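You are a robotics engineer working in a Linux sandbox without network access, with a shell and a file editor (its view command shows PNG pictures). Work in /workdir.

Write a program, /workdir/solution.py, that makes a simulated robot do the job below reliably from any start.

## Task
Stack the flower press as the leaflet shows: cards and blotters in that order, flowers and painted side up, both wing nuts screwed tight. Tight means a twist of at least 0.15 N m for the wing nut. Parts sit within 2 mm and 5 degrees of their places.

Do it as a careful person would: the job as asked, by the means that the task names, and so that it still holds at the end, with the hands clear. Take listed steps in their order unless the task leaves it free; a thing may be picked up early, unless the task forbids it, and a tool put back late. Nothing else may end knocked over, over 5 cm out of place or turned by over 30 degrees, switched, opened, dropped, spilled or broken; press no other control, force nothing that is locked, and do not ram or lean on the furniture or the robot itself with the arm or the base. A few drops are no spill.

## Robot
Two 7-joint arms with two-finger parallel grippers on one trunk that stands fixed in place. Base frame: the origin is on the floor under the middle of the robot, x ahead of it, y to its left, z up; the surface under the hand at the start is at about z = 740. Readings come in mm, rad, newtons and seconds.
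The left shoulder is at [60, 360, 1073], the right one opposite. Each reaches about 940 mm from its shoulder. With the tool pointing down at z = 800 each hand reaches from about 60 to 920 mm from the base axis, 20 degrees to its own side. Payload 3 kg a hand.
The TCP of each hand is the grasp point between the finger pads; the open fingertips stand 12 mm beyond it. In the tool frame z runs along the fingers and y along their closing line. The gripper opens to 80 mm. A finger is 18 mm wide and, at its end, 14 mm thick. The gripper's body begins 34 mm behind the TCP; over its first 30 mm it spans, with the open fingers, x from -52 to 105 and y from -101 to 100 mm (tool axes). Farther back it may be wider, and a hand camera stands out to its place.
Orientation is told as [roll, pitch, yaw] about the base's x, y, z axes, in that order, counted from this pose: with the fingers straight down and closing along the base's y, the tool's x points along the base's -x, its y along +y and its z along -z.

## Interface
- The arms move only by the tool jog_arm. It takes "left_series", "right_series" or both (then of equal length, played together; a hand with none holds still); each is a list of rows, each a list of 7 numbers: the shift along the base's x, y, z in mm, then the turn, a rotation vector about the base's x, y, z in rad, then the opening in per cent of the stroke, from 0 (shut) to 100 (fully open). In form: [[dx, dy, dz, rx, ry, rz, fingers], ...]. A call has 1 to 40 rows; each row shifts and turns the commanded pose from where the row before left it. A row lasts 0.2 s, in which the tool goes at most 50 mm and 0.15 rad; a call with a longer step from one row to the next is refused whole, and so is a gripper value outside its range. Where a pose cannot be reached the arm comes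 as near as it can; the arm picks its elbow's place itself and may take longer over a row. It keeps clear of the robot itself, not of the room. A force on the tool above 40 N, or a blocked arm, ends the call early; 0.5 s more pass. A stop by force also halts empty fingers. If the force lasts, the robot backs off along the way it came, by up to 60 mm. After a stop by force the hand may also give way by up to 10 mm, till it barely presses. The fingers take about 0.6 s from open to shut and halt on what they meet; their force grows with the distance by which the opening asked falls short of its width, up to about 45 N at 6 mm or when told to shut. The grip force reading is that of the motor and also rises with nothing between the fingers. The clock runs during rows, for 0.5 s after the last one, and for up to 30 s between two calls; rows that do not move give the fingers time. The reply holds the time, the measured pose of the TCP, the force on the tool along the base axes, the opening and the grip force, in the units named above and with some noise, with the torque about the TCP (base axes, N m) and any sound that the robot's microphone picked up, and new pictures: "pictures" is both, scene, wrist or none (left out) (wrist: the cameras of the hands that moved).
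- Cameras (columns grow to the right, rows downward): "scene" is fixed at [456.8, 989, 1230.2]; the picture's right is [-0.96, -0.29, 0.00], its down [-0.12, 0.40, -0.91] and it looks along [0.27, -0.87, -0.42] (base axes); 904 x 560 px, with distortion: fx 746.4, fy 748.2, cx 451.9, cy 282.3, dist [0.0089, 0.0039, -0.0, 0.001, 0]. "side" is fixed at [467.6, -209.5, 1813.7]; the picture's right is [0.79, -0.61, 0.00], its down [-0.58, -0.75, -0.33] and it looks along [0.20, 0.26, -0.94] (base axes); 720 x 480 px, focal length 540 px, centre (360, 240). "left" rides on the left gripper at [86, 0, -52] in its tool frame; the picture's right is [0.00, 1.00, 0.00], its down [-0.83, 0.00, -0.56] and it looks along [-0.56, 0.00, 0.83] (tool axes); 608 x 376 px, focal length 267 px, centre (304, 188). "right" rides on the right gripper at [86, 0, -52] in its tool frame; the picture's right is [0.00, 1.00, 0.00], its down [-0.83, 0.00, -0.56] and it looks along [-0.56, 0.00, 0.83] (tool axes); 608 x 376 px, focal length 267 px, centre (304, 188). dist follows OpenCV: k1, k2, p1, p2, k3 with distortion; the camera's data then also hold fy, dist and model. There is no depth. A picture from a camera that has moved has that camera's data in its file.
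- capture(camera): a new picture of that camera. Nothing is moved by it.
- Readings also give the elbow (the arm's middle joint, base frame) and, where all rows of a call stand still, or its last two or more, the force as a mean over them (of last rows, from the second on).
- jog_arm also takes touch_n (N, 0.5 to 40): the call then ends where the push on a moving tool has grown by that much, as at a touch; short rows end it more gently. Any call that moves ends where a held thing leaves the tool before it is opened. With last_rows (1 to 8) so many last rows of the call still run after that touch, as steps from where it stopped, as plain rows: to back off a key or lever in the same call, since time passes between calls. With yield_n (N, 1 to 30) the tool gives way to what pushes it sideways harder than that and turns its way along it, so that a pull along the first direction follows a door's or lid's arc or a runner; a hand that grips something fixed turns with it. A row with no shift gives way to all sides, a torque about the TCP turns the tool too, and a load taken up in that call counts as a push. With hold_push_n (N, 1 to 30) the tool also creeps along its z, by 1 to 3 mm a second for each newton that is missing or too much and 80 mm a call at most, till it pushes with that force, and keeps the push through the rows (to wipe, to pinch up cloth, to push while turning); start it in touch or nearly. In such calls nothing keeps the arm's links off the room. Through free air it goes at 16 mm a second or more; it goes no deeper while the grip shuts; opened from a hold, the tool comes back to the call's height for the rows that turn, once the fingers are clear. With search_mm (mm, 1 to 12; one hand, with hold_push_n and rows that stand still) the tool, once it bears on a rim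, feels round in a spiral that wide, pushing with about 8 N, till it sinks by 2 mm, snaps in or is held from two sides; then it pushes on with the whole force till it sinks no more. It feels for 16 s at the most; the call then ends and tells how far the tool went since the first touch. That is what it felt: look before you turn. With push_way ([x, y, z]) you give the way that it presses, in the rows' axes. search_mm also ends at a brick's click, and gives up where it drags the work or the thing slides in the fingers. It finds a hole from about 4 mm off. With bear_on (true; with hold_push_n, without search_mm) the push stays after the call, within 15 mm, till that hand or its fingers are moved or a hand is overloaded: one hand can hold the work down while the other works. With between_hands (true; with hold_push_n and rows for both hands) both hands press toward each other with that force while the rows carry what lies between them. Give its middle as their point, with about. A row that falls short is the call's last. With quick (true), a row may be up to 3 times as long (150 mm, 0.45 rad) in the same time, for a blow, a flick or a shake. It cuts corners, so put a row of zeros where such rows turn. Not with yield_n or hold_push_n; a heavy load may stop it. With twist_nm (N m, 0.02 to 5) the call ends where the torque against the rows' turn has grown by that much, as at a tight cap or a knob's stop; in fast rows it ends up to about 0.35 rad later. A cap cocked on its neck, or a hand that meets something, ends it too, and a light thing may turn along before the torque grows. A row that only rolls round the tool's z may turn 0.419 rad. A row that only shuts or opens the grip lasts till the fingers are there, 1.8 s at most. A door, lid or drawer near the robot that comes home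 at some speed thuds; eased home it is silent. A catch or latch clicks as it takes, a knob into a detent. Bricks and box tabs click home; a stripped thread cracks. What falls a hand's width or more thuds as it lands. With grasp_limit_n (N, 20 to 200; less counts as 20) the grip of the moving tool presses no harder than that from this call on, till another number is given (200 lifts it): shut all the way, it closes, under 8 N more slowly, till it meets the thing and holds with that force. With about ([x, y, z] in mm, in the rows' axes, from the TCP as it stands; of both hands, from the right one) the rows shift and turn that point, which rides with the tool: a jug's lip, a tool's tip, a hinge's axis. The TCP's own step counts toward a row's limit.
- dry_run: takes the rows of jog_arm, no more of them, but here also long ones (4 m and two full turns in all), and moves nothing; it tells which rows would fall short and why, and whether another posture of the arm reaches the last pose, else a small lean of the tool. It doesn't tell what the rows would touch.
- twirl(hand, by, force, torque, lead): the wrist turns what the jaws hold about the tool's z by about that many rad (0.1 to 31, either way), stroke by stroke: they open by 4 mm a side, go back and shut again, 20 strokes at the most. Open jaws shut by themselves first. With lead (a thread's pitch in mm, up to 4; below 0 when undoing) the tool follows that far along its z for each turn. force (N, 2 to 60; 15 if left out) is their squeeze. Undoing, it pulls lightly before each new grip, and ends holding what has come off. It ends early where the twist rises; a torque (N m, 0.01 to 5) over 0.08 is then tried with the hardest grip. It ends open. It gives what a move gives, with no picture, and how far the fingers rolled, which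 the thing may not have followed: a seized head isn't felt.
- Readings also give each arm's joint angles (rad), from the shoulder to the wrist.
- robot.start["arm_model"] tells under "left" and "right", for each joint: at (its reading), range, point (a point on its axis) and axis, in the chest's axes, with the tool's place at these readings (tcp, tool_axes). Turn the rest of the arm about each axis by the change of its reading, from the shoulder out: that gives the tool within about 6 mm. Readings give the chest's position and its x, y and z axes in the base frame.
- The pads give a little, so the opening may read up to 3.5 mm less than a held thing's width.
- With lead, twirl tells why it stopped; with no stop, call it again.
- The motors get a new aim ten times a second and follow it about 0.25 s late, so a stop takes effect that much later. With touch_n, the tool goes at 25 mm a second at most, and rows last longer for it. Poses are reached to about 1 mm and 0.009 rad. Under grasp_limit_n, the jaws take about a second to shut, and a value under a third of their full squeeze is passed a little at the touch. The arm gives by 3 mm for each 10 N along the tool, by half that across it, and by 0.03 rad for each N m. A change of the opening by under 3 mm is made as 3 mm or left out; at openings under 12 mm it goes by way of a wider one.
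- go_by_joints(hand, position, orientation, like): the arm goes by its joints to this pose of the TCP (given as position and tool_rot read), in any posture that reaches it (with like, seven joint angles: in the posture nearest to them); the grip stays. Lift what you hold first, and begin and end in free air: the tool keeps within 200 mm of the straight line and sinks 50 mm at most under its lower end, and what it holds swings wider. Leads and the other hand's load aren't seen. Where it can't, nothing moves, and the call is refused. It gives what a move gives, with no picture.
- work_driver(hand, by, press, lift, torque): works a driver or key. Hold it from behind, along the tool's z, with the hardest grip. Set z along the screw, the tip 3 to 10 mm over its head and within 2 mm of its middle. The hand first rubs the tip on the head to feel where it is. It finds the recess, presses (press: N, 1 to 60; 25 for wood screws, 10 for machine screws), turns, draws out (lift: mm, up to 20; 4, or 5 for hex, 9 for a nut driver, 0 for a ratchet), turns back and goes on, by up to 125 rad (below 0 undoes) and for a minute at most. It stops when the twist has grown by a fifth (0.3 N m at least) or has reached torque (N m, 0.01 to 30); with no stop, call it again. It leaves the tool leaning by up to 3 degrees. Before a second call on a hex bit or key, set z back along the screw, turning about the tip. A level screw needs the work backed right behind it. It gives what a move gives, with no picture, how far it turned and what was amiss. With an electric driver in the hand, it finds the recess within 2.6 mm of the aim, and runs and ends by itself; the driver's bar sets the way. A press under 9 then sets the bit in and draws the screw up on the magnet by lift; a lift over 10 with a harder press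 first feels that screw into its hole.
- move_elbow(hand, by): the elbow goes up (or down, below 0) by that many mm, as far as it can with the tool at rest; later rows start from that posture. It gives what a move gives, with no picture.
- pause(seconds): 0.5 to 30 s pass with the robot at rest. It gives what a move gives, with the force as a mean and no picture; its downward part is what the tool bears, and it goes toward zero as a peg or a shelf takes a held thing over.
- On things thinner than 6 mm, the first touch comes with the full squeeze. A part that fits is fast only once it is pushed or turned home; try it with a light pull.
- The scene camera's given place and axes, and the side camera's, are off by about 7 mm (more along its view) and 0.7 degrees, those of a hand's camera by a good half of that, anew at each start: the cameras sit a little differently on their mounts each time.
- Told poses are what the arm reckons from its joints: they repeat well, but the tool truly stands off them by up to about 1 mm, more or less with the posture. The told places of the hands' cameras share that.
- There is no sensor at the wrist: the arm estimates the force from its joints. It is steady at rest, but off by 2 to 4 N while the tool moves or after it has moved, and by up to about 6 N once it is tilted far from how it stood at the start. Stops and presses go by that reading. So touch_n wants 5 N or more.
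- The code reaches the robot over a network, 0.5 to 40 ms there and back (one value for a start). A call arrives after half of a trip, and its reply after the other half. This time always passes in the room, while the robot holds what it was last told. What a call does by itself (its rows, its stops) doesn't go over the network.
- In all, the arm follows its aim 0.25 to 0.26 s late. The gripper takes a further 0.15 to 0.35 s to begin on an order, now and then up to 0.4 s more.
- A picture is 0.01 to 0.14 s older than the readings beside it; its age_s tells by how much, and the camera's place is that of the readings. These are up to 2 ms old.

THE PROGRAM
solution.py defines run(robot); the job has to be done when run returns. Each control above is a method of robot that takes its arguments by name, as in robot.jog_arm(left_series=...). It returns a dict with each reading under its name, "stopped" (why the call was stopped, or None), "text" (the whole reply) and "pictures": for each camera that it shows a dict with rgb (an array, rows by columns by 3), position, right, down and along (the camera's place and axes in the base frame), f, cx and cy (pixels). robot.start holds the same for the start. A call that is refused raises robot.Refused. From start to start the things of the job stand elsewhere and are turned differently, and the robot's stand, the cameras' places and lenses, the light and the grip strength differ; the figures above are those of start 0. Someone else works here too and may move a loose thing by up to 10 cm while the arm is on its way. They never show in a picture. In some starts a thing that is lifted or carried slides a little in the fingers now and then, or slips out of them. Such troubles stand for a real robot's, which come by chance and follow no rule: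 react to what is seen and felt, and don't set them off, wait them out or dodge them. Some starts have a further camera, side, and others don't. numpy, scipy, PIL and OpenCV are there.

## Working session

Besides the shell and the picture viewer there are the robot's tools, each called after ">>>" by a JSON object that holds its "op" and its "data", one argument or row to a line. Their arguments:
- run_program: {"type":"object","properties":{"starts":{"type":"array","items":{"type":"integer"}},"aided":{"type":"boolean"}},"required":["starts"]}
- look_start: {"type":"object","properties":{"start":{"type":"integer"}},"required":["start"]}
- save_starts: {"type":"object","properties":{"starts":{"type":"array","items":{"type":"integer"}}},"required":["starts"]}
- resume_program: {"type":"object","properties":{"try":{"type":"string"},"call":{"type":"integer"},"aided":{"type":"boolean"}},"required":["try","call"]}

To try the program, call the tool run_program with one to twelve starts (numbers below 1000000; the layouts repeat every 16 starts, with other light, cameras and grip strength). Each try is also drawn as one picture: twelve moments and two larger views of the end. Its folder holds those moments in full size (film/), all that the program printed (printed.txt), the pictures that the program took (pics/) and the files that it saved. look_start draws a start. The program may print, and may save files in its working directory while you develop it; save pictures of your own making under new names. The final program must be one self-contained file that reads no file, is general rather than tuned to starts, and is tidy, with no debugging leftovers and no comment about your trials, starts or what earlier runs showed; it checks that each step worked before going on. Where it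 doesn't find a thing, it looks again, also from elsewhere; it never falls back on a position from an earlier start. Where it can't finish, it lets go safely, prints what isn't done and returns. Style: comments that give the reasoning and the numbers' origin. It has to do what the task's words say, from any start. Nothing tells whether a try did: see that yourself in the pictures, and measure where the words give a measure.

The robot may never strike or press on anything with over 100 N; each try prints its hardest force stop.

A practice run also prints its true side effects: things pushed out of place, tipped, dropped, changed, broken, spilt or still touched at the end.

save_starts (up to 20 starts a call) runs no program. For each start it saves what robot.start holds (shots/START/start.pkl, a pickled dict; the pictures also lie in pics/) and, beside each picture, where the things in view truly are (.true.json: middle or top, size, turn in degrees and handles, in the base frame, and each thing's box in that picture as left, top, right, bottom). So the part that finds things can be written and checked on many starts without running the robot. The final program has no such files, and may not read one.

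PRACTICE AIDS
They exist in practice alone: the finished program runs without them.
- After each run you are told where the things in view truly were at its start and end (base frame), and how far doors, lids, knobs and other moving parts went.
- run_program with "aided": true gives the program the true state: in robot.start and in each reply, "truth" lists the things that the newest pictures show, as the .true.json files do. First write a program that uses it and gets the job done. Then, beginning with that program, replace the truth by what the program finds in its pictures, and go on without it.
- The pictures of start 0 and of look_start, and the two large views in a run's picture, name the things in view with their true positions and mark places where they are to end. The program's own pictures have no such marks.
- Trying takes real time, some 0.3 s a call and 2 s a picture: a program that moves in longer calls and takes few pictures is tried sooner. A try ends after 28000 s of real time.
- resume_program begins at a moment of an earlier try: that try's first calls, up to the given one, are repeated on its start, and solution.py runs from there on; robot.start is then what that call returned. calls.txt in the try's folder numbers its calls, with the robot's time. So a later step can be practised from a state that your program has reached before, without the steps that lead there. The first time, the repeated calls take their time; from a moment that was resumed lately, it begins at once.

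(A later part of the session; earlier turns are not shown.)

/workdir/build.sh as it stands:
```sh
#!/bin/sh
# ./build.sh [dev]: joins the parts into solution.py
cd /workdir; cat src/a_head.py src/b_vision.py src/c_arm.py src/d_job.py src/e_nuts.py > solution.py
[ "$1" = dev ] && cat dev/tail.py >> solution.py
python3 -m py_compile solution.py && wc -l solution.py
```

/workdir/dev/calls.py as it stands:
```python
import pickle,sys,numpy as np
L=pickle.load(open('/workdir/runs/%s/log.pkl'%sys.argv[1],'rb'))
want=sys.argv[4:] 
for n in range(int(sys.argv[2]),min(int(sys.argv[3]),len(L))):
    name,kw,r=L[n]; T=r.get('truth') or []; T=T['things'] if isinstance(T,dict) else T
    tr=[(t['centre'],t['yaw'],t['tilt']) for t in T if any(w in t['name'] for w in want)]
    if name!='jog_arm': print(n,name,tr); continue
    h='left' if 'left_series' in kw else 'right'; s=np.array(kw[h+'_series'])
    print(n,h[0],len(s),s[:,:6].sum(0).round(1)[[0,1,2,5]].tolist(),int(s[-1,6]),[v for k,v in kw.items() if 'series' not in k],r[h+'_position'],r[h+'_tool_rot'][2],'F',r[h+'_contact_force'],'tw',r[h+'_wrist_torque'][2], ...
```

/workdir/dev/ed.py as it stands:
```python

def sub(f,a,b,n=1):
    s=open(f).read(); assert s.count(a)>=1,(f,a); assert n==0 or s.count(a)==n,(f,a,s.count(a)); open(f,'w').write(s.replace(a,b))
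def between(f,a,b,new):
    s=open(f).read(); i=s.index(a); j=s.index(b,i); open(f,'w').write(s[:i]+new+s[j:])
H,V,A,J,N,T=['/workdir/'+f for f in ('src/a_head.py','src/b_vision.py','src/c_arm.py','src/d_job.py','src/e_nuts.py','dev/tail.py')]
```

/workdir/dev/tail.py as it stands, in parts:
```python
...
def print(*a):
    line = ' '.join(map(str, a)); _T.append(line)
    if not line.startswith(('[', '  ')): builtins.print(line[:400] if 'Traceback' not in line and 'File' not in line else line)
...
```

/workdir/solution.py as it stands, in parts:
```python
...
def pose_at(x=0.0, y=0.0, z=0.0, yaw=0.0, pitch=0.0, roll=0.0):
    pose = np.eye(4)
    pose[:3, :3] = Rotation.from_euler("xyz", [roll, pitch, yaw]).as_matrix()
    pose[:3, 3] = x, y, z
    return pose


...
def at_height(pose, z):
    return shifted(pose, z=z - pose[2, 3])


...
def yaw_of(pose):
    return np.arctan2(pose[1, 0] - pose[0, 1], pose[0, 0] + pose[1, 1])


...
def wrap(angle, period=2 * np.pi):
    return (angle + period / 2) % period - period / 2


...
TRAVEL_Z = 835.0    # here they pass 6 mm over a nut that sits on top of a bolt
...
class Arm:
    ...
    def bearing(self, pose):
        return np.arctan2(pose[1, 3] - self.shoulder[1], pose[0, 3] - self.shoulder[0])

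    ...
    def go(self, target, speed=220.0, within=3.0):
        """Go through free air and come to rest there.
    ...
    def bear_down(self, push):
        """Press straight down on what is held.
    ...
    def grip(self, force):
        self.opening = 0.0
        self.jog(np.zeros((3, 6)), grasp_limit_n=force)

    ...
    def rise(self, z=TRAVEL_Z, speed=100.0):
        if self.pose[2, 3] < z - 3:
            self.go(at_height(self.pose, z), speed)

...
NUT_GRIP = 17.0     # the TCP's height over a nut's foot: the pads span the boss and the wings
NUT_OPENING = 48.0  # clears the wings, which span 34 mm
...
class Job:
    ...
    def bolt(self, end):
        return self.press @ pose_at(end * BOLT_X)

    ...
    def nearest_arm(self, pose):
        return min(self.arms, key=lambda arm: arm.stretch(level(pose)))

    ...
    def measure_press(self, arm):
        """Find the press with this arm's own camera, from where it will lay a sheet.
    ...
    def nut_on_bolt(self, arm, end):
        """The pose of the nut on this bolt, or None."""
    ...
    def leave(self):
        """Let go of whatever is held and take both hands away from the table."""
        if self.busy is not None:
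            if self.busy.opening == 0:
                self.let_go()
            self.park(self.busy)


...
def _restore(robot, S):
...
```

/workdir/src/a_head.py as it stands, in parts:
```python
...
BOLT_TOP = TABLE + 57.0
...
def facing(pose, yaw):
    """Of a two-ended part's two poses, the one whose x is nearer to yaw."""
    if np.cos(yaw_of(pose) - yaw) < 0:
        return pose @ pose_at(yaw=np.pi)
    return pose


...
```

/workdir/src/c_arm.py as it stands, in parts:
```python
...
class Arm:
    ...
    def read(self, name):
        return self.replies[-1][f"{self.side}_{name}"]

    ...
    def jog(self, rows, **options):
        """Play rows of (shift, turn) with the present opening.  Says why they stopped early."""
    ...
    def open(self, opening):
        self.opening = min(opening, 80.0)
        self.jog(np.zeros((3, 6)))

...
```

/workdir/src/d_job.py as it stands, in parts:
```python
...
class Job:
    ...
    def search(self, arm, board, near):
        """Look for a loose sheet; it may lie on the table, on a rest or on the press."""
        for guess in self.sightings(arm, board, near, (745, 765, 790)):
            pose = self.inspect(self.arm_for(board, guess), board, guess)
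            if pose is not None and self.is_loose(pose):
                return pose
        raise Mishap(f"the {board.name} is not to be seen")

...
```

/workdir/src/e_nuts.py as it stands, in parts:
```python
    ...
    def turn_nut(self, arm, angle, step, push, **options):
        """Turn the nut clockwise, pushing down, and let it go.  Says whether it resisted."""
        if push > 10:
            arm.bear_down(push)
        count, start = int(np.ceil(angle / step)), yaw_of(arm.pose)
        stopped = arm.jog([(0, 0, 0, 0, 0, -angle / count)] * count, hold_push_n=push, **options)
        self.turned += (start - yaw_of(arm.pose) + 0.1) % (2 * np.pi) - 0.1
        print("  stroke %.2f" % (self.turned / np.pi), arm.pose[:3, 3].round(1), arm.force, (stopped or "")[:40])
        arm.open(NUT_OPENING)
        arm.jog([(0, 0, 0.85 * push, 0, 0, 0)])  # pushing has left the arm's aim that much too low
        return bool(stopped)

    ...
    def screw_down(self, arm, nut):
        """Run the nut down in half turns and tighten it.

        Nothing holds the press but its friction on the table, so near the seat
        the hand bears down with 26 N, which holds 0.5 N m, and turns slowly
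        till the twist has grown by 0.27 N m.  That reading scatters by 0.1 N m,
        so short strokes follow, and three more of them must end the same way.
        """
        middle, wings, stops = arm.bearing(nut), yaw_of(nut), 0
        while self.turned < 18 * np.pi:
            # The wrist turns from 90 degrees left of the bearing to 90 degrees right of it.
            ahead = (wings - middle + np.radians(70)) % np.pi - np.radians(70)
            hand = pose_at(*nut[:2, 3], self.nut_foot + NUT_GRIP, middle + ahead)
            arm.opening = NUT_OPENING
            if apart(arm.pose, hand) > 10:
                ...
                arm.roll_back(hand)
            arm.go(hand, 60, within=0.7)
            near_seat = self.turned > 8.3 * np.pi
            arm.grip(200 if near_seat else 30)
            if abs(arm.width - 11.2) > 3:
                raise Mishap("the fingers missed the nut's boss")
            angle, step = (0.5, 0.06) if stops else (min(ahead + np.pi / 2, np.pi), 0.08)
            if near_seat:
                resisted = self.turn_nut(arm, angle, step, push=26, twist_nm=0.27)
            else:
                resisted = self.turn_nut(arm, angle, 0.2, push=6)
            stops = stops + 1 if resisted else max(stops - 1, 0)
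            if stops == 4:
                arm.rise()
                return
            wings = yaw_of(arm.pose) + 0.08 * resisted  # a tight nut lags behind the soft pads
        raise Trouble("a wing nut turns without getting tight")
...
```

>>> {"op": "run_program", "data": {
  "starts": [12,15,10,11],
  "aided": true
}}

```text
start 12: the program ran to its end; ended at 958 s after 581 calls; force stops 0; side effects: none; picture: runs/021_start12/film.png
truly, at the start (base frame, mm): press base middle [637.0, 174.0, 768.0], turned -178.0 degrees; press card middle [524.0, 579.0, 756.0], turned -84.0 degrees; pansy blotter middle [689.0, 10.0, 755.0], turned -82.0 degrees; press card middle [609.0, 590.0, 756.0], turned -83.0 degrees; fern blotter middle [518.0, -9.0, 755.0], turned -83.0 degrees; press card middle [695.0, 601.0, 756.0], turned -82.0 degrees; daisy blotter middle [604.0, 0.0, 755.0], turned -85.0 degrees; press card middle [780.0, 612.0, 756.0], turned -81.0 degrees; top board middle [775.0, 20.0, 759.0], turned -84.0 degrees; wing nut middle [652.0, 345.0, 750.0], turned -54.0 degrees; wing nut middle [893.0, 97.0, 750.0], turned -33.0 degrees; drying rest middle [647.0, 5.0, 747.0], turned -84.0 degrees
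truly, at the end (base frame, mm): press base middle [606.0, 168.0, 768.0], turned 177.0 degrees; press card middle [607.0, 168.0, 754.0], turned -3.0 degrees; pansy blotter middle [606.0, 168.0, 757.0], turned 177.0 degrees; press card middle [606.0, 168.0, 761.0], turned -3.0 degrees; fern blotter middle [606.0, 168.0, 764.0], turned 177.0 degrees; press card middle [606.0, 168.0, 768.0], turned -3.0 degrees; daisy blotter middle [606.0, 168.0, 771.0], turned 177.0 degrees; press card middle [606.0, 169.0, 775.0], turned -3.0 degrees; top board middle [606.0, 169.0, 782.0], turned -3.0 degrees; wing nut middle [688.0, 164.0, 797.0], turned 41.0 degrees; wing nut middle [524.0, 172.0, 797.0], turned 37.0 degrees; drying rest middle [652.0, 596.0, 747.0], turned -83.0 degrees
Trying again to bring the base within reach: it slipped out of the fingers.
Trying again to lay the top board: it slipped out of the fingers.
The press is stacked and both wing nuts are tight.
END t=958 calls=582

start 15: the program ran to its end; ended at 1052 s after 621 calls; force stops 0; side effects: none; picture: runs/021_start15/film.png
truly, at the start (base frame, mm): press base middle [749.0, -27.0, 768.0], turned -2.0 degrees; press card middle [507.0, 256.0, 756.0], turned -92.0 degrees; pansy blotter middle [722.0, -259.0, 755.0], turned -80.0 degrees; press card middle [593.0, 254.0, 756.0], turned -91.0 degrees; fern blotter middle [552.0, -285.0, 755.0], turned -80.0 degrees; press card middle [679.0, 253.0, 756.0], turned -90.0 degrees; daisy blotter middle [637.0, -272.0, 755.0], turned -82.0 degrees; press card middle [765.0, 251.0, 756.0], turned -89.0 degrees; top board middle [807.0, -246.0, 759.0], turned -81.0 degrees; wing nut middle [836.0, 126.0, 750.0], turned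 58.0 degrees; wing nut middle [581.0, 22.0, 750.0], turned 34.0 degrees; drying rest middle [680.0, -266.0, 747.0], turned -81.0 degrees; drying rest middle [636.0, 253.0, 747.0], turned -91.0 degrees
truly, at the end (base frame, mm): press base middle [670.0, -59.0, 768.0], turned -1.0 degrees; press card middle [669.0, -59.0, 754.0], turned -2.0 degrees; pansy blotter middle [669.0, -59.0, 757.0], turned 178.0 degrees; press card middle [669.0, -58.0, 761.0], turned -1.0 degrees; fern blotter middle [670.0, -58.0, 764.0], turned 179.0 degrees; press card middle [669.0, -59.0, 768.0], turned -2.0 degrees; daisy blotter middle [669.0, -59.0, 771.0], turned 178.0 degrees; press card middle [669.0, -59.0, 775.0], turned -1.0 degrees; top board middle [669.0, -59.0, 782.0], turned 178.0 degrees; wing nut middle [751.0, -61.0, 797.0], turned 75.0 degrees; wing nut middle [588.0, -57.0, 797.0], turned -161.0 degrees; drying rest middle [636.0, 253.0, 747.0], turned -91.0 degrees; drying rest middle [680.0, -266.0, 747.0], turned -81.0 degrees
Trying again to lay the fern blotter: it hangs askew in the fingers.
The press is stacked and both wing nuts are tight.
END t=1052 calls=622

start 10: the program ran to its end; ended at 1052 s after 626 calls; force stops 0; side effects: none; picture: runs/021_start10/film.png
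truly, at the start (base frame, mm): press base middle [718.0, 78.0, 768.0], turned 150.0 degrees; press card middle [577.0, 293.0, 756.0], turned -91.0 degrees; pansy blotter middle [724.0, -235.0, 755.0], turned -75.0 degrees; press card middle [663.0, 294.0, 756.0], turned -90.0 degrees; fern blotter middle [557.0, -275.0, 755.0], turned -75.0 degrees; press card middle [749.0, 295.0, 756.0], turned -89.0 degrees; daisy blotter middle [641.0, -255.0, 755.0], turned -77.0 degrees; press card middle [835.0, 296.0, 756.0], turned -88.0 degrees; top board middle [808.0, -214.0, 759.0], turned -76.0 degrees; wing nut middle [627.0, -91.0, 750.0], turned -64.0 degrees; wing nut middle [547.0, -54.0, 750.0], turned 97.0 degrees; drying rest middle [706.0, 294.0, 747.0], turned -89.0 degrees; drying rest middle [683.0, -245.0, 747.0], turned -76.0 degrees
truly, at the end (base frame, mm): press base middle [670.0, 81.0, 768.0], turned 152.0 degrees; press card middle [670.0, 81.0, 754.0], turned -29.0 degrees; pansy blotter middle [670.0, 80.0, 757.0], turned -28.0 degrees; press card middle [670.0, 81.0, 761.0], turned -28.0 degrees; fern blotter middle [670.0, 81.0, 764.0], turned -28.0 degrees; press card middle [670.0, 80.0, 768.0], turned -28.0 degrees; daisy blotter middle [670.0, 80.0, 771.0], turned -28.0 degrees; press card middle [670.0, 81.0, 775.0], turned -28.0 degrees; top board middle [670.0, 81.0, 782.0], turned -28.0 degrees; wing nut middle [742.0, 42.0, 797.0], turned 37.0 degrees; wing nut middle [598.0, 119.0, 797.0], turned 99.0 degrees; drying rest middle [706.0, 294.0, 747.0], turned -89.0 degrees; drying rest middle [683.0, -245.0, 747.0], turned -76.0 degrees
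Trying again to bring the base within reach: it slipped out of the fingers.
The press is stacked and both wing nuts are tight.
END t=1052 calls=627

start 11: the program ran to its end; ended at 971 s after 583 calls; force stops 4, the hardest at 40 N; side effects: none; picture: runs/021_start11/film.png
truly, at the start (base frame, mm): press base middle [674.0, -75.0, 768.0], turned -171.0 degrees; press card middle [494.0, 329.0, 756.0], turned -97.0 degrees; pansy blotter middle [669.0, -263.0, 755.0], turned -91.0 degrees; press card middle [580.0, 321.0, 756.0], turned -96.0 degrees; fern blotter middle [497.0, -257.0, 755.0], turned -91.0 degrees; press card middle [666.0, 313.0, 756.0], turned -95.0 degrees; daisy blotter middle [583.0, -260.0, 755.0], turned -93.0 degrees; press card middle [751.0, 305.0, 756.0], turned -94.0 degrees; top board middle [755.0, -267.0, 759.0], turned -92.0 degrees; wing nut middle [614.0, 48.0, 750.0], turned -51.0 degrees; wing nut middle [672.0, 75.0, 750.0], turned -146.0 degrees; drying rest middle [623.0, 317.0, 747.0], turned -95.0 degrees; drying rest middle [626.0, -262.0, 747.0], turned -92.0 degrees
truly, at the end (base frame, mm): press base middle [675.0, -69.0, 768.0], turned -176.0 degrees; press card middle [676.0, -69.0, 754.0], turned 4.0 degrees; pansy blotter middle [676.0, -70.0, 757.0], turned -175.0 degrees; press card middle [676.0, -70.0, 761.0], turned 5.0 degrees; fern blotter middle [675.0, -70.0, 764.0], turned -176.0 degrees; press card middle [675.0, -70.0, 768.0], turned 4.0 degrees; daisy blotter middle [675.0, -70.0, 771.0], turned -176.0 degrees; press card middle [675.0, -70.0, 775.0], turned 4.0 degrees; top board middle [675.0, -70.0, 782.0], turned -176.0 degrees; wing nut middle [593.0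, -76.0, 797.0], turned 34.0 degrees; wing nut middle [757.0, -63.0, 797.0], turned -104.0 degrees; drying rest middle [623.0, 317.0, 747.0], turned -95.0 degrees; drying rest middle [626.0, -262.0, 747.0], turned -92.0 degrees
The press is stacked and both wing nuts are tight.
END t=971 calls=584
```

```bash
cd /workdir; python3 - <<'EOF'
import pickle
L=pickle.load(open('runs/021_start11/log.pkl','rb'))
for n,(name,kw,r) in enumerate(L):
    s=r.get('stopped')
    if s and 'torque' not in s and 'touch' not in s: print(n,s[:250])
EOF
grep -n "stroke\|STEP screw\|nut try\|take_nut\|on bolt" runs/021_start11/trace.txt | cut -c1-110
```

```text
326 stopped in row 16 (right hand): the force on the tool passed its limit at 40 N (the readings are from after the stop); the commanded pose is now the measured one
355 stopped in row 9 (right hand): the force on the tool passed its limit at 40 N (the readings are from after the stop); the commanded pose is now the measured one
402 stopped in row 4 (right hand): the force on the tool passed its limit at 40 N (the readings are from after the stop); the commanded pose is now the measured one
436 stopped in row 11 (left hand): the force on the tool changed by as much as was asked; the commanded pose now lies on the row's line, as far along as the tool got
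527 stopped in row 20 (left hand): the force on the tool passed its limit at 40 N (the readings are from after the stop); the commanded pose is now the measured one
49:[220 t347] STEP screw a wing nut on
52:  take_nut 0.83 1.1
53:  nut try 0 0 sunk 4.7
54:  stroke 1.00 [754.7 -61.5 808.6] [-1.1 -0.1  4.8] 
56:  on bolt [ 2.6 -1.1 -5.1] 0.85 turned 1.0
57:  stroke 2.00 [755.9 -61.  807.6] [-2.  -1.4  5.6] 
58:  stroke 3.00 [755.4 -61.5 807.4] [-0.4 -2.8  4.5] 
59:  stroke 4.00 [755.3 -61.2 807.6] [-2.7 -4.   7. ] 
60:  stroke 5.00 [755.4 -60.1 807.3] [1.8 0.  5.7] 
61:  stroke 6.00 [755.1 -60.8 806. ] [-0.6  0.9  6.4] 
62:  stroke 7.00 [754.9 -62.1 805.4] [-3.9 -3.   5.8] 
63:  stroke 8.00 [755.5 -61.7 805.2] [-1.  -0.4  5.9] 
64:  stroke 9.00 [756.2 -61.7 804.2] [ 1.1 -3.6  3.6] 
65:  stroke 10.00 [755.4 -62.1 803.4] [ 0.3 -0.5 26.6] 
66:  stroke 10.38 [755.2 -62.8 801.5] [ 0.2 -0.8  0.8] stopped in row 16 (right hand): the forc
67:  stroke 10.54 [755.3 -62.3 803.1] [ 2.1 -1.5 24.7] 
68:  stroke 11.04 [755.2 -61.9 802.8] [ 1.1 -3.3 27.6] 
69:  stroke 11.21 [754.9 -62.7 801.2] [-1.4 -2.2  0.3] stopped in row 9 (right hand): the force
70:  stroke 11.37 [755.2 -62.  802.6] [ 3.5 -1.1 25.1] 
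71:  stroke 12.06 [755.3 -61.5 802.3] [-2.7 -2.1 26.1] 
72:  stroke 12.36 [755.9 -61.3 802.2] [ 0.9 -0.1  0.6] stopped in row 13 (right hand): the torq
73:  stroke 12.39 [754.9 -61.3 802.7] [ 1.4 -2.4  0.8] stopped in row 3 (right hand): the torqu
74:  stroke 12.42 [755.4 -62.3 800.8] [-1.4 -1.3  0.9] stopped in row 4 (right hand): the force
75:  stroke 12.48 [755.9 -62.  800.6] [ 0.1 -3.   2.8] stopped in row 5 (right hand): the torqu
76:[413 t675] STEP screw a wing nut on
80:  take_nut 0.81 0.4
81:  nut try 0 0 sunk 4.9
82:  stroke 1.00 [593.1 -75.3 808.3] [1.3 1.4 5.2] 
84:  on bolt [ 1.9  0.8 -5.1] 0.87 turned 1.0
85:  stroke 1.99 [592.9 -75.7 807.5] [-2.2  1.1  5.1] 
86:  stroke 2.99 [592.5 -76.4 807.3] [-0.5  0.5  4.1] 
87:  stroke 3.99 [593.  -75.7 807.5] [-1.6  3.7  4.8] 
88:  stroke 4.99 [593.4 -75.6 807.2] [1.4 2.8 5.7] 
89:  stroke 5.99 [593.3 -75.5 806.3] [-1.3  0.3  5.6] 
90:  stroke 6.99 [592.9 -76.4 806.1] [-0.8  0.6  8.2] 
91:  stroke 7.99 [593.  -76.6 805.5] [-1.3 -0.5  6.5] 
92:  stroke 8.99 [593.2 -76.1 804.9] [-1.5  2.8  7.2] 
93:  stroke 9.99 [593.2 -75.5 801.4] [-0.5  2.3 25.4] 
94:  stroke 10.99 [592.9 -75.4 800.9] [ 1.   1.4 26.8] 
95:  stroke 11.44 [593.1 -76.  800.8] [-0.8  1.6  4.8] stopped in row 20 (left hand): the force
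96:  stroke 11.60 [592.9 -75.9 802.7] [-3.4 -0.5 25. ] 
97:  stroke 12.01 [592.4 -75.7 802.6] [-2.7  0.8 27.3] 
98:  stroke 12.19 [593.1 -76.  802.5] [-1.2 -0.2  2.3] stopped in row 8 (left hand): the torque
99:  stroke 12.23 [592.8 -76.  802.6] [ 2.3 -0.3  2.6] stopped in row 4 (left hand): the torque
100:  stroke 12.25 [593.6 -75.7 802.8] [-1.9  0.2  1.3] stopped in row 3 (left hand): the torque
101:  stroke 12.29 [593.4 -75.  802.5] [ 0.2 -0.1  2.1] stopped in row 4 (left hand): the torque
```

```bash
cd /workdir/dev && python3 calls.py 021_start11 308 357 base | cut -c1-200; python3 - <<'EOF'
import pickle
L=pickle.load(open('/workdir/runs/021_start11/log.pkl','rb'))
print(L[326][2]['text'])
EOF
```

```text
308 r 3 [0.0, 0.0, 0.0, 0.0] 60 [] [756.2, -61.7, 804.2] -1.135 F [2.2, -1.1, -2.8] tw 0.21 w 47.9  ([675, -70, 768], -175, 0)
309 r 1 [0.0, 0.0, 5.1, 0.0] 60 [] [755.1, -61.5, 805.3] -1.135 F [2.0, -1.2, -2.9] tw 0.18 w 47.9  ([675, -70, 768], -175, 0)
310 r 11 [0.0, 0.0, 0.0, 3.1] 60 [] [755.6, -61.2, 805.6] 2.016 F [1.5, 0.1, -0.9] tw 0.29 w 47.9  ([675, -70, 768], -175, 0)
311 r 2 [-0.3, -0.9, -0.7, -0.0] 60 [] [755.3, -62.9, 804.0] 1.997 F [1.6, -0.8, -1.0] tw 0.34 w 47.9  ([675, -70, 768], -175, 0)
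312 r 2 [0.0, 0.8, 0.9, 0.0] 60 [] [755.2, -61.8, 805.4] 2.006 F [1.0, -1.3, -1.5] tw 0.3 w 47.9  ([675, -70, 768], -175, 0)
313 r 2 [0.1, -0.3, -0.5, 0.0] 60 [] [755.3, -62.1, 804.3] 2.005 F [0.5, -1.0, -1.1] tw 0.31 w 47.9  ([675, -70, 768], -175, 0)
314 r 3 [0.0, 0.0, 0.0, 0.0] 0 [200] [755.4, -62.1, 804.5] 2.005 F [0.9, -1.2, -0.7] tw 0.3 w 10.6  ([674, -70, 768], -175, 0)
315 r 6 [-2.7, -1.1, 0.0, 0.0] 0 [26] [755.4, -62.0, 804.0] 2.005 F [-3.9, -4.5, 26.4] tw 0.37 w 11.0  ([674, -70, 768], -175, 0)
316 r 6 [-1.6, -1.1, 0.0, 0.0] 0 [26] [755.4, -62.0, 804.0] 2.006 F [2.1, -0.7, 26.0] tw 0.35 w 10.6  ([674, -70, 768], -175, 0)
317 r 40 [0.0, 0.0, 0.0, -3.1] 0 [26, 0.27] [755.4, -62.1, 803.4] -1.133 F [0.3, -0.5, 26.6] tw 0.13 w 10.6  ([674, -70, 768], -175, 0)
318 r 3 [0.0, 0.0, 0.0, 0.0] 60 [] [755.4, -62.2, 803.5] -1.133 F [-0.2, -1.9, -0.3] tw 0.15 w 47.9  ([674, -70, 768], -175, 0)
319 r 1 [0.0, 0.0, 22.1, 0.0] 60 [] [750.9, -63.9, 807.6] -1.133 F [-0.2, -1.3, 0.2] tw 0.2 w 47.9  ([674, -70, 768], -175, 0)
320 r 11 [0.0, 0.0, 0.0, 3.1] 60 [] [751.1, -64.7, 806.7] 2.009 F [0.7, -0.8, 0.5] tw 0.22 w 47.9  ([674, -70, 768], -175, 0)
321 r 2 [4.2, 2.6, -2.3, -0.0] 60 [] [754.8, -61.6, 804.6] 2.007 F [-1.0, -1.5, 0.2] tw 0.09 w 47.9  ([674, -70, 768], -175, 0)
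322 r 2 [0.5, -0.5, -0.2, 0.0] 60 [] [755.8, -61.8, 804.6] 2.007 F [-0.5, -1.2, -0.4] tw 0.12 w 47.9  ([674, -70, 768], -175, 0)
323 r 3 [0.0, 0.0, 0.0, 0.0] 0 [200] [755.2, -62.3, 804.7] 2.007 F [0.8, -1.3, -1.2] tw 0.13 w 10.6  ([674, -70, 768], -175, 0)
324 r 6 [-2.7, -1.1, 0.0, 0.0] 0 [26] [755.1, -62.3, 803.6] 2.007 F [-5.3, -4.4, 25.4] tw 0.18 w 11.0  ([674, -70, 768], -175, 0)
325 r 6 [-2.0, -1.0, 0.0, 0.0] 0 [26] [755.1, -62.3, 803.6] 2.007 F [-1.3, -2.5, 25.7] tw 0.16 w 11.0  ([674, -70, 768], -175, 0)
326 r 40 [0.0, 0.0, 0.0, -3.1] 0 [26, 0.27] [755.2, -62.8, 801.5] 0.801 F [0.2, -0.8, 0.8] tw 0.25 w 11.0 stopped in row 16  ([674, -70, 768], -175, 0)
327 r 3 [0.0, 0.0, 0.0, 0.0] 60 [] [755.2, -63.0, 800.6] 0.801 F [0.4, -1.6, -0.7] tw 0.23 w 48.3  ([674, -70, 768], -175, 0)
328 r 1 [0.0, 0.0, 22.1, 0.0] 60 [] [755.0, -62.7, 822.2] 0.801 F [-0.4, -2.2, -1.2] tw 0.15 w 48.3  ([674, -70, 768], -175, 0)
329 r 1 [0.0, 0.0, 0.0, 0.1] 60 [] [755.7, -62.6, 823.3] 0.88 F [-0.6, -2.6, -1.7] tw 0.13 w 48.3  ([674, -70, 768], -175, 0)
330 r 3 [-0.4, 0.5, -19.1, 0.0] 60 [] [755.2, -62.1, 803.6] 0.887 F [1.2, -1.0, -1.9] tw 0.25 w 48.3  ([674, -70, 768], -175, 0)
331 r 3 [0.0, 0.0, 0.0, 0.0] 0 [200] [755.3, -62.3, 803.5] 0.887 F [2.0, -1.6, -1.8] tw 0.23 w 10.6  ([674, -70, 768], -175, 0)
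332 r 6 [-2.7, -1.1, 0.0, 0.0] 0 [26] [755.3, -62.2, 803.2] 0.885 F [-4.8, -4.8, 26.6] tw 0.22 w 11.0  ([674, -70, 768], -175, 0)
333 r 6 [-2.3, -1.1, 0.0, 0.0] 0 [26] [755.3, -62.2, 803.2] 0.885 F [2.9, -1.4, 25.3] tw 0.24 w 11.0  ([674, -70, 768], -175, 0)
334 r 9 [0.0, 0.0, 0.0, -0.5] 0 [26, 0.27] [755.3, -62.3, 803.1] 0.382 F [2.1, -1.5, 24.7] tw 0.24 w 11.0  ([674, -70, 768], -175, 0)
335 r 3 [0.0, 0.0, 0.0, 0.0] 60 [] [756.0, -62.4, 802.8] 0.382 F [0.3, -1.1, -1.5] tw 0.27 w 47.9  ([674, -70, 768], -175, 0)
336 r 1 [0.0, 0.0, 22.1, 0.0] 60 [] [750.3, -64.7, 805.8] 0.382 F [1.4, -1.7, -1.9] tw 0.2 w 47.9  ([674, -70, 768], -175, 0)
337 r 1 [0.0, 0.0, 0.0, -0.0] 60 [] [750.3, -64.7, 805.9] 0.382 F [1.3, -1.7, -1.8] tw 0.21 w 47.9  ([674, -70, 768], -175, 0)
338 r 2 [5.0, 2.6, -1.8, -0.0] 60 [] [754.3, -62.2, 804.1] 0.382 F [1.3, -0.9, -0.5] tw 0.25 w 47.9  ([674, -70, 768], -175, 0)
339 r 2 [1.0, 0.1, 0.0, -0.0] 60 [] [756.1, -61.9, 804.2] 0.382 F [1.1, 0.3, -0.9] tw 0.19 w 47.9  ([674, -70, 768], -175, 0)
340 r 2 [-0.8, -0.2, -0.1, -0.0] 60 [] [755.2, -61.6, 804.2] 0.382 F [0.8, -0.4, 0.1] tw 0.19 w 47.9  ([674, -70, 768], -175, 0)
341 r 3 [0.0, 0.0, 0.0, 0.0] 0 [200] [755.4, -61.8, 804.0] 0.382 F [1.1, -1.1, 0.0] tw 0.18 w 10.6  ([674, -70, 768], -175, 0)
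342 r 6 [-2.7, -1.1, 0.0, 0.0] 0 [26] [755.4, -61.8, 803.3] 0.382 F [-5.0, -3.7, 26.8] tw 0.14 w 10.6  ([674, -70, 768], -175, 0)
343 r 6 [-2.0, -0.9, 0.0, 0.0] 0 [26] [755.4, -61.8, 803.3] 0.383 F [2.6, -0.3, 25.5] tw 0.17 w 10.6  ([674, -70, 768], -175, 0)
344 r 20 [0.0, 0.0, 0.0, -1.5] 0 [26, 0.27] [755.2, -61.9, 802.8] -1.161 F [1.1, -3.3, 27.6] tw 0.21 w 11.0  ([674, -70, 768], -175, 0)
345 r 3 [0.0, 0.0, 0.0, 0.0] 60 [] [755.2, -61.9, 803.0] -1.159 F [1.5, -1.8, 0.1] tw 0.24 w 47.9  ([674, -70, 768], -175, 0)
346 r 1 [0.0, 0.0, 22.1, 0.0] 60 [] [750.5, -63.7, 805.8] -1.159 F [0.5, -1.2, -0.7] tw 0.24 w 47.9  ([674, -70, 768], -175, 0)
347 r 11 [0.0, 0.0, 0.0, 3.1] 60 [] [750.0, -63.4, 805.9] 1.983 F [0.5, -0.3, -1.1] tw 0.23 w 47.9  ([674, -70, 768], -175, 0)
348 r 2 [5.3, 1.3, -2.0, -0.0] 60 [] [755.0, -62.7, 803.6] 1.976 F [0.2, -0.9, -0.9] tw 0.31 w 47.9  ([674, -70, 768], -175, 0)
349 r 2 [0.3, 0.6, 0.3, 0.0] 60 [] [756.1, -62.8, 804.4] 1.984 F [-0.3, -1.0, -0.9] tw 0.25 w 47.9  ([674, -70, 768], -175, 0)
350 r 2 [-0.8, 0.7, -0.5, -0.0] 60 [] [755.1, -61.2, 804.3] 1.984 F [-0.3, -0.2, -1.2] tw 0.25 w 47.9  ([674, -70, 768], -175, 0)
351 r 2 [0.2, -0.9, -0.4, -0.0] 60 [] [755.5, -62.9, 803.0] 1.985 F [-0.3, 0.3, -1.0] tw 0.26 w 47.9  ([674, -70, 768], -175, 0)
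352 r 3 [0.0, 0.0, 0.0, 0.0] 0 [200] [755.6, -62.9, 803.1] 1.984 F [1.1, 0.5, -1.0] tw 0.27 w 11.0  ([674, -70, 768], -175, 0)
353 r 6 [-2.7, -1.1, 0.0, 0.0] 0 [26] [755.6, -62.8, 803.0] 1.986 F [-5.5, -2.4, 25.7] tw 0.29 w 11.0  ([674, -70, 768], -175, 0)
354 r 6 [-2.2, -1.0, 0.0, 0.0] 0 [26] [755.6, -62.8, 803.0] 1.984 F [2.5, 1.3, 26.2] tw 0.28 w 11.0  ([674, -70, 768], -175, 0)
355 r 40 [0.0, 0.0, 0.0, -3.1] 0 [26, 0.27] [754.9, -62.7, 801.2] 1.435 F [-1.4, -2.2, 0.3] tw 0.21 w 11.0 stopped in row 9 ( ([674, -70, 768], -175, 0)
356 r 3 [0.0, 0.0, 0.0, 0.0] 60 [] [755.3, -62.5, 800.6] 1.435 F [-0.7, -2.1, -0.9] tw 0.25 w 48.3  ([674, -70, 768], -175, 0)
time_s: 539.0
left_position: [430.0, 480.0, 980.6]
left_tool_rot: [-0.002, 0.002, -1.573]
left_contact_force: [-0.4, 1.3, 0.8]
left_wrist_torque: [-0.13, 0.25, 0.02]
left_grip_width: 80.2
left_grasp_force: 0.0
left_joint angles: [2.162, 0.442, -2.452, 2.684, 0.37, 0.843, -2.166]
left_elbow: [60.9, 267.0, 1385.8]
right_position: [755.2, -62.8, 801.5]
right_tool_rot: [-0.005, -0.016, 0.801]
right_contact_force: [0.2, -0.8, 0.8]
right_wrist_torque: [0.22, 0.04, 0.25]
right_grip_width: 11.0
right_grasp_force: 21.3
right_joint angles: [0.33, 0.998, 0.106, 1.232, -0.112, 0.901, -0.344]
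right_elbow: [350.0, -251.0, 1175.0]
right joints allow a turn about the tool's z of: [2.793, -3.491]
chest position: [-0.1, -0.0, 1073.1]
chest axes: [[1.0, 0.0, 0.0], [0.0, 1.0, 0.0], [0.0, 0.0, 1.0]]
stops so far: 1, the hardest at 40 N
stopped in row 16 (right hand): the force on the tool passed its limit at 40 N (the readings are from after the stop); the commanded pose is now the measured one
```

```bash
cd /workdir && cat > /tmp/e.py <<'EOF'
exec(open('/workdir/dev/ed.py').read())
sub(N,'''        arm.jog([(0, 0, 0.85 * push, 0, 0, 0)])  # pushing has left the arm's aim that much too low
        return bool(stopped)''','''        if not stopped:  # pushing has left the arm's aim too low, by 0.85 mm for each newton
            arm.jog([(0, 0, 0.85 * push, 0, 0, 0)])
        return "torque" in (stopped or "")''')
EOF
python3 /tmp/e.py; ./build.sh dev; python3 - <<'EOF'
import pickle
L=pickle.load(open('/workdir/runs/021_start11/log.pkl','rb'))
print(set(r['stopped'].split(':',1)[1][:160] for _,_,r in L if r.get('stopped')))
EOF
cd dev;  python3 calls.py 021_start11 378 398 base | cut -c1-170
```

```text
1618 solution.py
{" the force on the tool changed by as much as was asked; the commanded pose now lies on the row's line, as far along as the tool got", ' the torque grew by the amount asked; the commanded pose is now the measured one', ' the force on the tool passed its limit at 40 N (the readings are from after the stop); the commanded pose is now the measured one'}
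378 r 2 [0.3, -0.6, -0.6, 0.0] 60 [] [755.1, -61.7, 803.3] 1.983 F [0.8, -2.0, -0.8] tw 0.26 w 47.9  ([675, -70, 768], -175, 0)
379 r 3 [0.0, 0.0, 0.0, 0.0] 0 [200] [755.3, -61.7, 803.4] 1.983 F [2.1, -2.2, -0.8] tw 0.24 w 11.0  ([674, -70, 768], -175, 0)
380 r 6 [-2.7, -1.1, 0.0, 0.0] 0 [26] [755.3, -61.8, 802.9] 1.983 F [-2.7, -3.0, 25.4] tw 0.28 w 11.0  ([675, -70, 768], -175, 0)
381 r 6 [-1.6, -0.3, 0.0, 0.0] 0 [26] [755.3, -61.8, 802.9] 1.983 F [-0.7, -3.3, 26.5] tw 0.28 w 11.0  ([675, -70, 768], -175, 0)
382 r 6 [-0.9, -0.4, 0.0, 0.0] 0 [26] [755.2, -61.8, 802.9] 1.983 F [3.2, -1.6, 26.8] tw 0.28 w 10.6  ([675, -70, 768], -175, 0)
383 r 40 [0.0, 0.0, 0.0, -3.1] 0 [26, 0.27] [755.9, -61.3, 802.2] 1.052 F [0.9, -0.1, 0.6] tw 0.37 w 11.0 stopped in row 13  ([675, -70, 768], -175, 0)
384 r 3 [0.0, 0.0, 0.0, 0.0] 60 [] [756.0, -61.5, 801.4] 1.052 F [-0.2, -0.9, 0.2] tw 0.26 w 47.9  ([675, -70, 768], -175, 0)
385 r 1 [0.0, 0.0, 22.1, 0.0] 60 [] [756.0, -61.7, 823.6] 1.052 F [0.3, -2.7, -0.1] tw 0.22 w 47.9  ([675, -70, 768], -175, 0)
386 r 1 [0.0, 0.0, 0.0, 0.1] 60 [] [756.2, -61.6, 824.2] 1.134 F [0.6, -1.5, -0.5] tw 0.18 w 47.9  ([675, -70, 768], -175, 0)
387 r 3 [-0.9, -0.5, -20.8, -0.0] 60 [] [756.0, -62.4, 802.8] 1.133 F [0.1, -2.1, -1.0] tw 0.22 w 47.9  ([675, -70, 768], -175, 0)
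388 r 2 [-0.7, 0.3, 0.6, -0.0] 60 [] [754.9, -61.8, 803.7] 1.133 F [0.1, -2.0, -0.9] tw 0.21 w 47.9  ([675, -70, 768], -175, 0)
389 r 3 [0.0, 0.0, 0.0, 0.0] 0 [200] [754.9, -61.6, 804.0] 1.126 F [1.3, -3.0, -0.6] tw 0.19 w 10.6  ([674, -70, 768], -175, 0)
390 r 6 [-2.7, -1.1, 0.0, 0.0] 0 [26] [755.0, -61.4, 802.6] 1.125 F [-2.9, -3.7, 26.1] tw 0.23 w 11.0  ([674, -70, 768], -175, 0)
391 r 6 [-1.4, -0.2, 0.0, 0.0] 0 [26] [755.0, -61.3, 802.6] 1.125 F [0.0, -3.4, 25.4] tw 0.26 w 11.0  ([674, -70, 768], -175, 0)
392 r 9 [0.0, 0.0, 0.0, -0.5] 0 [26, 0.27] [754.9, -61.3, 802.7] 1.028 F [1.4, -2.4, 0.8] tw 0.3 w 11.0 stopped in row 3 ( ([674, -70, 768], -175, 0)
393 r 3 [0.0, 0.0, 0.0, 0.0] 60 [] [755.1, -61.4, 801.6] 1.028 F [0.7, -3.0, 0.3] tw 0.17 w 47.9  ([674, -70, 768], -175, 0)
394 r 1 [0.0, 0.0, 22.1, 0.0] 60 [] [755.3, -61.7, 823.2] 1.028 F [0.0, -2.2, -1.3] tw 0.3 w 47.9  ([674, -70, 768], -175, 0)
395 r 1 [0.0, 0.0, 0.0, 0.1] 60 [] [755.5, -60.9, 824.5] 1.11 F [0.9, -1.9, -0.1] tw 0.2 w 47.9  ([674, -70, 768], -175, 0)
396 r 3 [-0.2, -1.2, -21.1, -0.0] 60 [] [754.7, -63.1, 803.1] 1.108 F [-0.1, -1.4, -1.2] tw 0.18 w 47.9  ([674, -70, 768], -175, 0)
397 r 2 [0.6, 1.0, 0.3, -0.0] 60 [] [755.9, -61.6, 803.6] 1.108 F [-0.1, -1.5, -1.8] tw 0.15 w 47.9  ([674, -70, 768], -175, 0)
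```

```bash
cd /workdir && python3 - <<'EOF'
import pickle,glob,re,collections
c=collections.Counter()
for f in glob.glob('runs/02*/log.pkl'):
    L=pickle.load(open(f,'rb'))
    for n,(name,kw,r) in enumerate(L):
        for k in r:
            if 'sound' in k or 'heard' in k: c[(f.split('/')[1],k,str(r[k])[:80])]+=1
        for line in r.get('text','').split('\n'):
            if re.search('sound|hear|click|thud|crack',line): c[(f.split('/')[1],n,line[:100])]+=1
print(c)
S=pickle.load(open('runs/021_start10/snaps.pkl','rb')); print([(s['call'],s['what']) for s in S]); 
EOF
tail -8 runs/021_start10/trace.txt; tail -4 runs/021_start10/calls.txt | cut -c1-150
```

```text
Counter()
[(31, 'bring the base within reach'), (66, 'lay the card'), (87, 'lay the pansy blotter'), (109, 'lay the card'), (132, 'lay the fern blotter'), (154, 'lay the card'), (177, 'lay the daisy blotter'), (200, 'lay the card'), (223, 'lay the top board'), (248, 'screw a wing nut on'), (455, 'screw a wing nut on')]
  stroke 12.18 [741.1  41.3 803.2] [ 0.4 -0.3  1.5] stopped in row 4 (left hand): the torque
  stroke 12.34 [741.2  41.3 803. ] [ 1.6 -2.3 26.3] 
  stroke 12.36 [741.4  41.9 803.2] [-0.6 -0.4  2.1] stopped in row 3 (left hand): the torque
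  stroke 12.44 [741.3  41.  803.3] [ 1.2 -0.7  0.6] stopped in row 7 (left hand): the torque
  stroke 12.46 [740.7  41.5 803.2] [ 0.6 -0.6  0.6] stopped in row 3 (left hand): the torque
  stroke 12.49 [741.7  40.9 803.1] [ 0.8 -0.6  4.4] stopped in row 3 (left hand): the torque
The press is stacked and both wing nuts are tight.
END t=1052 calls=627
623 1046.2 s jog_arm
624 1047.0 s jog_arm
625 1047.9 s jog_arm
626 1051.6 s jog_arm
```

```bash
cd /workdir && cat > dev/x1.py <<'EOF'

def _run(robot):
    S = pickle.loads(_SNAP); j = _restore(robot, S); j.tight = [1, -1]; j.turned = 12.4 * np.pi
    for end in (1, -1):
        arm = j.nearest_arm(j.bolt(end)); j.measure_press(arm)
        nut = j.nut_on_bolt(arm, end)
        middle, wings = arm.bearing(nut), yaw_of(nut)
        ahead = (wings - middle + np.radians(70)) % np.pi - np.radians(70)
        hand = pose_at(*nut[:2, 3], j.nut_foot + NUT_GRIP, middle + ahead)
        arm.opening = NUT_OPENING; arm.go(at_height(hand, TRAVEL_Z)); arm.go(hand, 60, within=0.7); arm.grip(200); arm.bear_down(26)
        y0 = yaw_of(arm.pose); out = []
        arm.jog([(0,) * 6] * 4, hold_push_n=26); t0 = arm.read('wrist_torque')[2]
        for k in range(9):
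            arm.jog([(0, 0, 0, 0, 0, -0.025)] * 2 + [(0,) * 6] * 3, hold_push_n=26)
            out.append('%.2f:%.2f' % (wrap(y0 - yaw_of(arm.pose)), arm.read('wrist_torque')[2] - t0))
        print('end', end, ' '.join(out))
        arm.open(NUT_OPENING); arm.jog([(0, 0, 22, 0, 0, 0)]); arm.rise()
        n2 = j.nut_on_bolt(arm, end); print('nut turned by %.2f' % wrap(yaw_of(nut) - yaw_of(n2), np.pi))
    j.leave()
EOF
cat > dev/mk.py <<'EOF'
# python3 dev/mk.py RUN snap_index experiment.py : solution.py = dev build + the snapshot + the experiment
import pickle,sys,os
os.system('/workdir/build.sh dev')
S=pickle.load(open('/workdir/runs/%s/snaps.pkl'%sys.argv[1],'rb'))[int(sys.argv[2])]
print(S['call'],S['what'])
open('/workdir/solution.py','a').write('\n_SNAP = %r\n'%pickle.dumps(S)+open(sys.argv[3]).read())
EOF
python3 dev/mk.py 021_start10 -1 dev/x1.py
```

```text
1618 solution.py
455 screw a wing nut on
```

>>> {"op": "resume_program", "data": {
  "try": "021_start10",
  "call": 625,
  "aided": true
}}

```text
start 10: the program ran to its end; ended at 1130 s after 53 calls; force stops 0; side effects: none; picture: runs/022_start10/film.png
truly, at the start (base frame, mm): press base middle [718.0, 78.0, 768.0], turned 150.0 degrees; press card middle [577.0, 293.0, 756.0], turned -91.0 degrees; pansy blotter middle [724.0, -235.0, 755.0], turned -75.0 degrees; press card middle [663.0, 294.0, 756.0], turned -90.0 degrees; fern blotter middle [557.0, -275.0, 755.0], turned -75.0 degrees; press card middle [749.0, 295.0, 756.0], turned -89.0 degrees; daisy blotter middle [641.0, -255.0, 755.0], turned -77.0 degrees; press card middle [835.0, 296.0, 756.0], turned -88.0 degrees; top board middle [808.0, -214.0, 759.0], turned -76.0 degrees; wing nut middle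 [627.0, -91.0, 750.0], turned -64.0 degrees; wing nut middle [547.0, -54.0, 750.0], turned 97.0 degrees; drying rest middle [706.0, 294.0, 747.0], turned -89.0 degrees; drying rest middle [683.0, -245.0, 747.0], turned -76.0 degrees
truly, at the end (base frame, mm): press base middle [670.0, 79.0, 768.0], turned 150.0 degrees; press card middle [669.0, 79.0, 754.0], turned -31.0 degrees; pansy blotter middle [669.0, 79.0, 757.0], turned -30.0 degrees; press card middle [670.0, 80.0, 761.0], turned -30.0 degrees; fern blotter middle [670.0, 80.0, 764.0], turned -30.0 degrees; press card middle [669.0, 79.0, 768.0], turned -30.0 degrees; daisy blotter middle [669.0, 79.0, 771.0], turned -30.0 degrees; press card middle [670.0, 80.0, 775.0], turned -30.0 degrees; top board middle [669.0, 80.0, 782.0], turned -30.0 degrees; wing nut middle [741.0, 38.0, 797.0], turned 34.0 degrees; wing nut middle [599.0, 121.0, 797.0], turned 93.0 degrees; drying rest middle [706.0, 294.0, 747.0], turned -89.0 degrees; drying rest middle [683.0, -245.0, 747.0], turned -76.0 degrees
end 1 0.05:-0.03 0.10:-0.17 0.15:-0.29 0.20:-0.28 0.25:-0.30 0.30:-0.35 0.34:-0.08 0.40:0.18 0.44:0.24
nut turned by 0.09
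end -1 0.04:0.23 0.10:0.07 0.15:0.14 0.20:-0.05 0.24:0.00 0.29:0.14 0.35:0.01 0.39:0.04 0.44:0.21
nut turned by 0.03
END t=1130 calls=54
```

```bash
cd /workdir && cat > dev/x1.py <<'EOF'

def _tr(r):
    T = r['truth']; T = T['things'] if isinstance(T, dict) else T
    return [(t['name'][-4:], t['centre'][:2], t['yaw']) for t in T if 'base' in t['name'] or 'nut' in t['name']]
def _run(robot):
    S = pickle.loads(_SNAP); j = _restore(robot, S); j.tight = [1, -1]; j.turned = 12.4 * np.pi
    end = 1
    for push in (8, 14, 20, 26):
        arm = j.nearest_arm(j.bolt(end)); j.measure_press(arm)
        nut = j.nut_on_bolt(arm, end)
        print('before', _tr(robot.log[-1][2]), 'rel %.1f' % np.degrees(wrap(yaw_of(nut) - yaw_of(j.press), np.pi)))
        middle, wings = arm.bearing(nut), yaw_of(nut)
        ahead = (wings - middle + np.radians(70)) % np.pi - np.radians(70)
        hand = pose_at(*nut[:2, 3], j.nut_foot + NUT_GRIP, middle + ahead)
        arm.opening = NUT_OPENING; arm.go(at_height(hand, TRAVEL_Z)); arm.go(hand, 60, within=0.7); arm.grip(200); arm.bear_down(push)
        arm.jog([(0, 0, 0, 0, 0, -0.06)] * 11, hold_push_n=push)
        print('push', push, 'tw', arm.read('wrist_torque')[2], _tr(robot.log[-1][2]))
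        if push == 14:  # friction of the press on the table
            f0 = arm.force; arm.jog([(0, -3, 0, 0, 0, 0)] * 6, hold_push_n=26); f1 = arm.force; print('slide', f0, f1, _tr(robot.log[-1][2]))
            arm.jog([(0, 3, 0, 0, 0, 0)] * 10, hold_push_n=26); print('slide', arm.force, _tr(robot.log[-1][2]))
        arm.open(NUT_OPENING); arm.jog([(0, 0, push * .85, 0, 0, 0)]); arm.rise()
        T = [t for t in _tr(robot.log[-1][2]) if t[0] == 'base'][0]; j.press = facing(pose_at(*T[1], BOLT_TOP, np.radians(T[2])), yaw_of(j.press))
    j.leave()
EOF
python3 dev/mk.py 021_start10 -1 dev/x1.py
```

```text
1618 solution.py
455 screw a wing nut on
```

>>> {"op": "resume_program", "data": {
  "try": "021_start10",
  "call": 625,
  "aided": true
}}

```text
start 10: the program ran to its end; ended at 1153 s after 59 calls; force stops 0; side effects: none; picture: runs/023_start10/film.png
truly, at the start (base frame, mm): press base middle [718.0, 78.0, 768.0], turned 150.0 degrees; press card middle [577.0, 293.0, 756.0], turned -91.0 degrees; pansy blotter middle [724.0, -235.0, 755.0], turned -75.0 degrees; press card middle [663.0, 294.0, 756.0], turned -90.0 degrees; fern blotter middle [557.0, -275.0, 755.0], turned -75.0 degrees; press card middle [749.0, 295.0, 756.0], turned -89.0 degrees; daisy blotter middle [641.0, -255.0, 755.0], turned -77.0 degrees; press card middle [835.0, 296.0, 756.0], turned -88.0 degrees; top board middle [808.0, -214.0, 759.0], turned -76.0 degrees; wing nut middle [627.0, -91.0, 750.0], turned -64.0 degrees; wing nut middle [547.0, -54.0, 750.0], turned 97.0 degrees; drying rest middle [706.0, 294.0, 747.0], turned -89.0 degrees; drying rest middle [683.0, -245.0, 747.0], turned -76.0 degrees
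truly, at the end (base frame, mm): press base middle [620.0, 43.0, 768.0], turned 106.0 degrees; press card middle [620.0, 44.0, 754.0], turned -74.0 degrees; pansy blotter middle [620.0, 44.0, 757.0], turned -74.0 degrees; press card middle [620.0, 44.0, 761.0], turned -74.0 degrees; fern blotter middle [620.0, 44.0, 764.0], turned -74.0 degrees; press card middle [619.0, 44.0, 768.0], turned -74.0 degrees; daisy blotter middle [619.0, 44.0, 771.0], turned -74.0 degrees; press card middle [620.0, 44.0, 775.0], turned -74.0 degrees; top board middle [620.0, 44.0, 782.0], turned -74.0 degrees; wing nut middle [643.0, -35.0, 797.0], turned -8.0 degrees; wing nut middle [597.0, 122.0, 797.0], turned 37.0 degrees; drying rest middle [706.0, 294.0, 747.0], turned -89.0 degrees; drying rest middle [683.0, -245.0, 747.0], turned -76.0 degrees
before [('base', [670.0, 81.0], 152.0), (' nut', [742.0, 42.0], 37.0), (' nut', [598.0, 119.0], 99.0)] rel -54.4
push 8 tw 0.5 [('base', [657.0, 62.0], 136.0), (' nut', [715.0, 5.0], 21.0), (' nut', [598.0, 119.0], 82.0)]
before [('base', [656.0, 62.0], 136.0), (' nut', [715.0, 5.0], 21.0), (' nut', [598.0, 119.0], 82.0)] rel -54.3
push 14 tw 0.48 [('base', [646.0, 53.0], 126.0), (' nut', [695.0, -13.0], 12.0), (' nut', [597.0, 119.0], 68.0)]
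slide [-2.1 -1.8 14.8] [-2.5 17.1 26.6] [('base', [648.0, 43.0], 126.0), (' nut', [695.0, -24.0], 11.0), (' nut', [600.0, 109.0], 67.0)]
slide [ -2.7 -17.8  26.1] [('base', [642.0, 50.0], 122.0), (' nut', [684.0, -18.0], 7.0), (' nut', [598.0, 121.0], 63.0)]
before [('base', [642.0, 53.0], 122.0), (' nut', [685.0, -17.0], 7.0), (' nut', [599.0, 122.0], 63.0)] rel -58.8
push 20 tw 0.38 [('base', [627.0, 46.0], 111.0), (' nut', [657.0, -31.0], -3.0), (' nut', [597.0, 122.0], 50.0)]
before [('base', [627.0, 46.0], 111.0), (' nut', [657.0, -31.0], -3.0), (' nut', [598.0, 122.0], 50.0)] rel -61.6
push 26 tw 0.67 [('base', [621.0, 43.0], 107.0), (' nut', [644.0, -35.0], -8.0), (' nut', [597.0, 122.0], 37.0)]
END t=1153 calls=60
```

```bash
cd /workdir && cat > /tmp/e.py <<'EOF'
exec(open('/workdir/dev/ed.py').read())
sub(N,'''        Nothing holds the press but its friction on the table, so near the seat
        the hand bears down with 26 N, which holds 0.5 N m, and turns slowly
        till the twist has grown by 0.27 N m.  That reading scatters by 0.1 N m,
        so short strokes follow, and three more of them must end the same way.''','''        Nothing holds the press but its friction on the table, about 0.6, so near
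        the seat the hand bears down with 23 N, which holds 0.8 N m, and turns
        slowly till the twist has grown by 0.27 N m.  That is the 0.15 N m asked
        for and the reading's scatter of 0.1 N m.  Short strokes follow, and
        three more of them must end the same way.''')
sub(N,'push=26,','push=23,')
EOF
python3 /tmp/e.py; ./build.sh dev
```

```text
1619 solution.py
```

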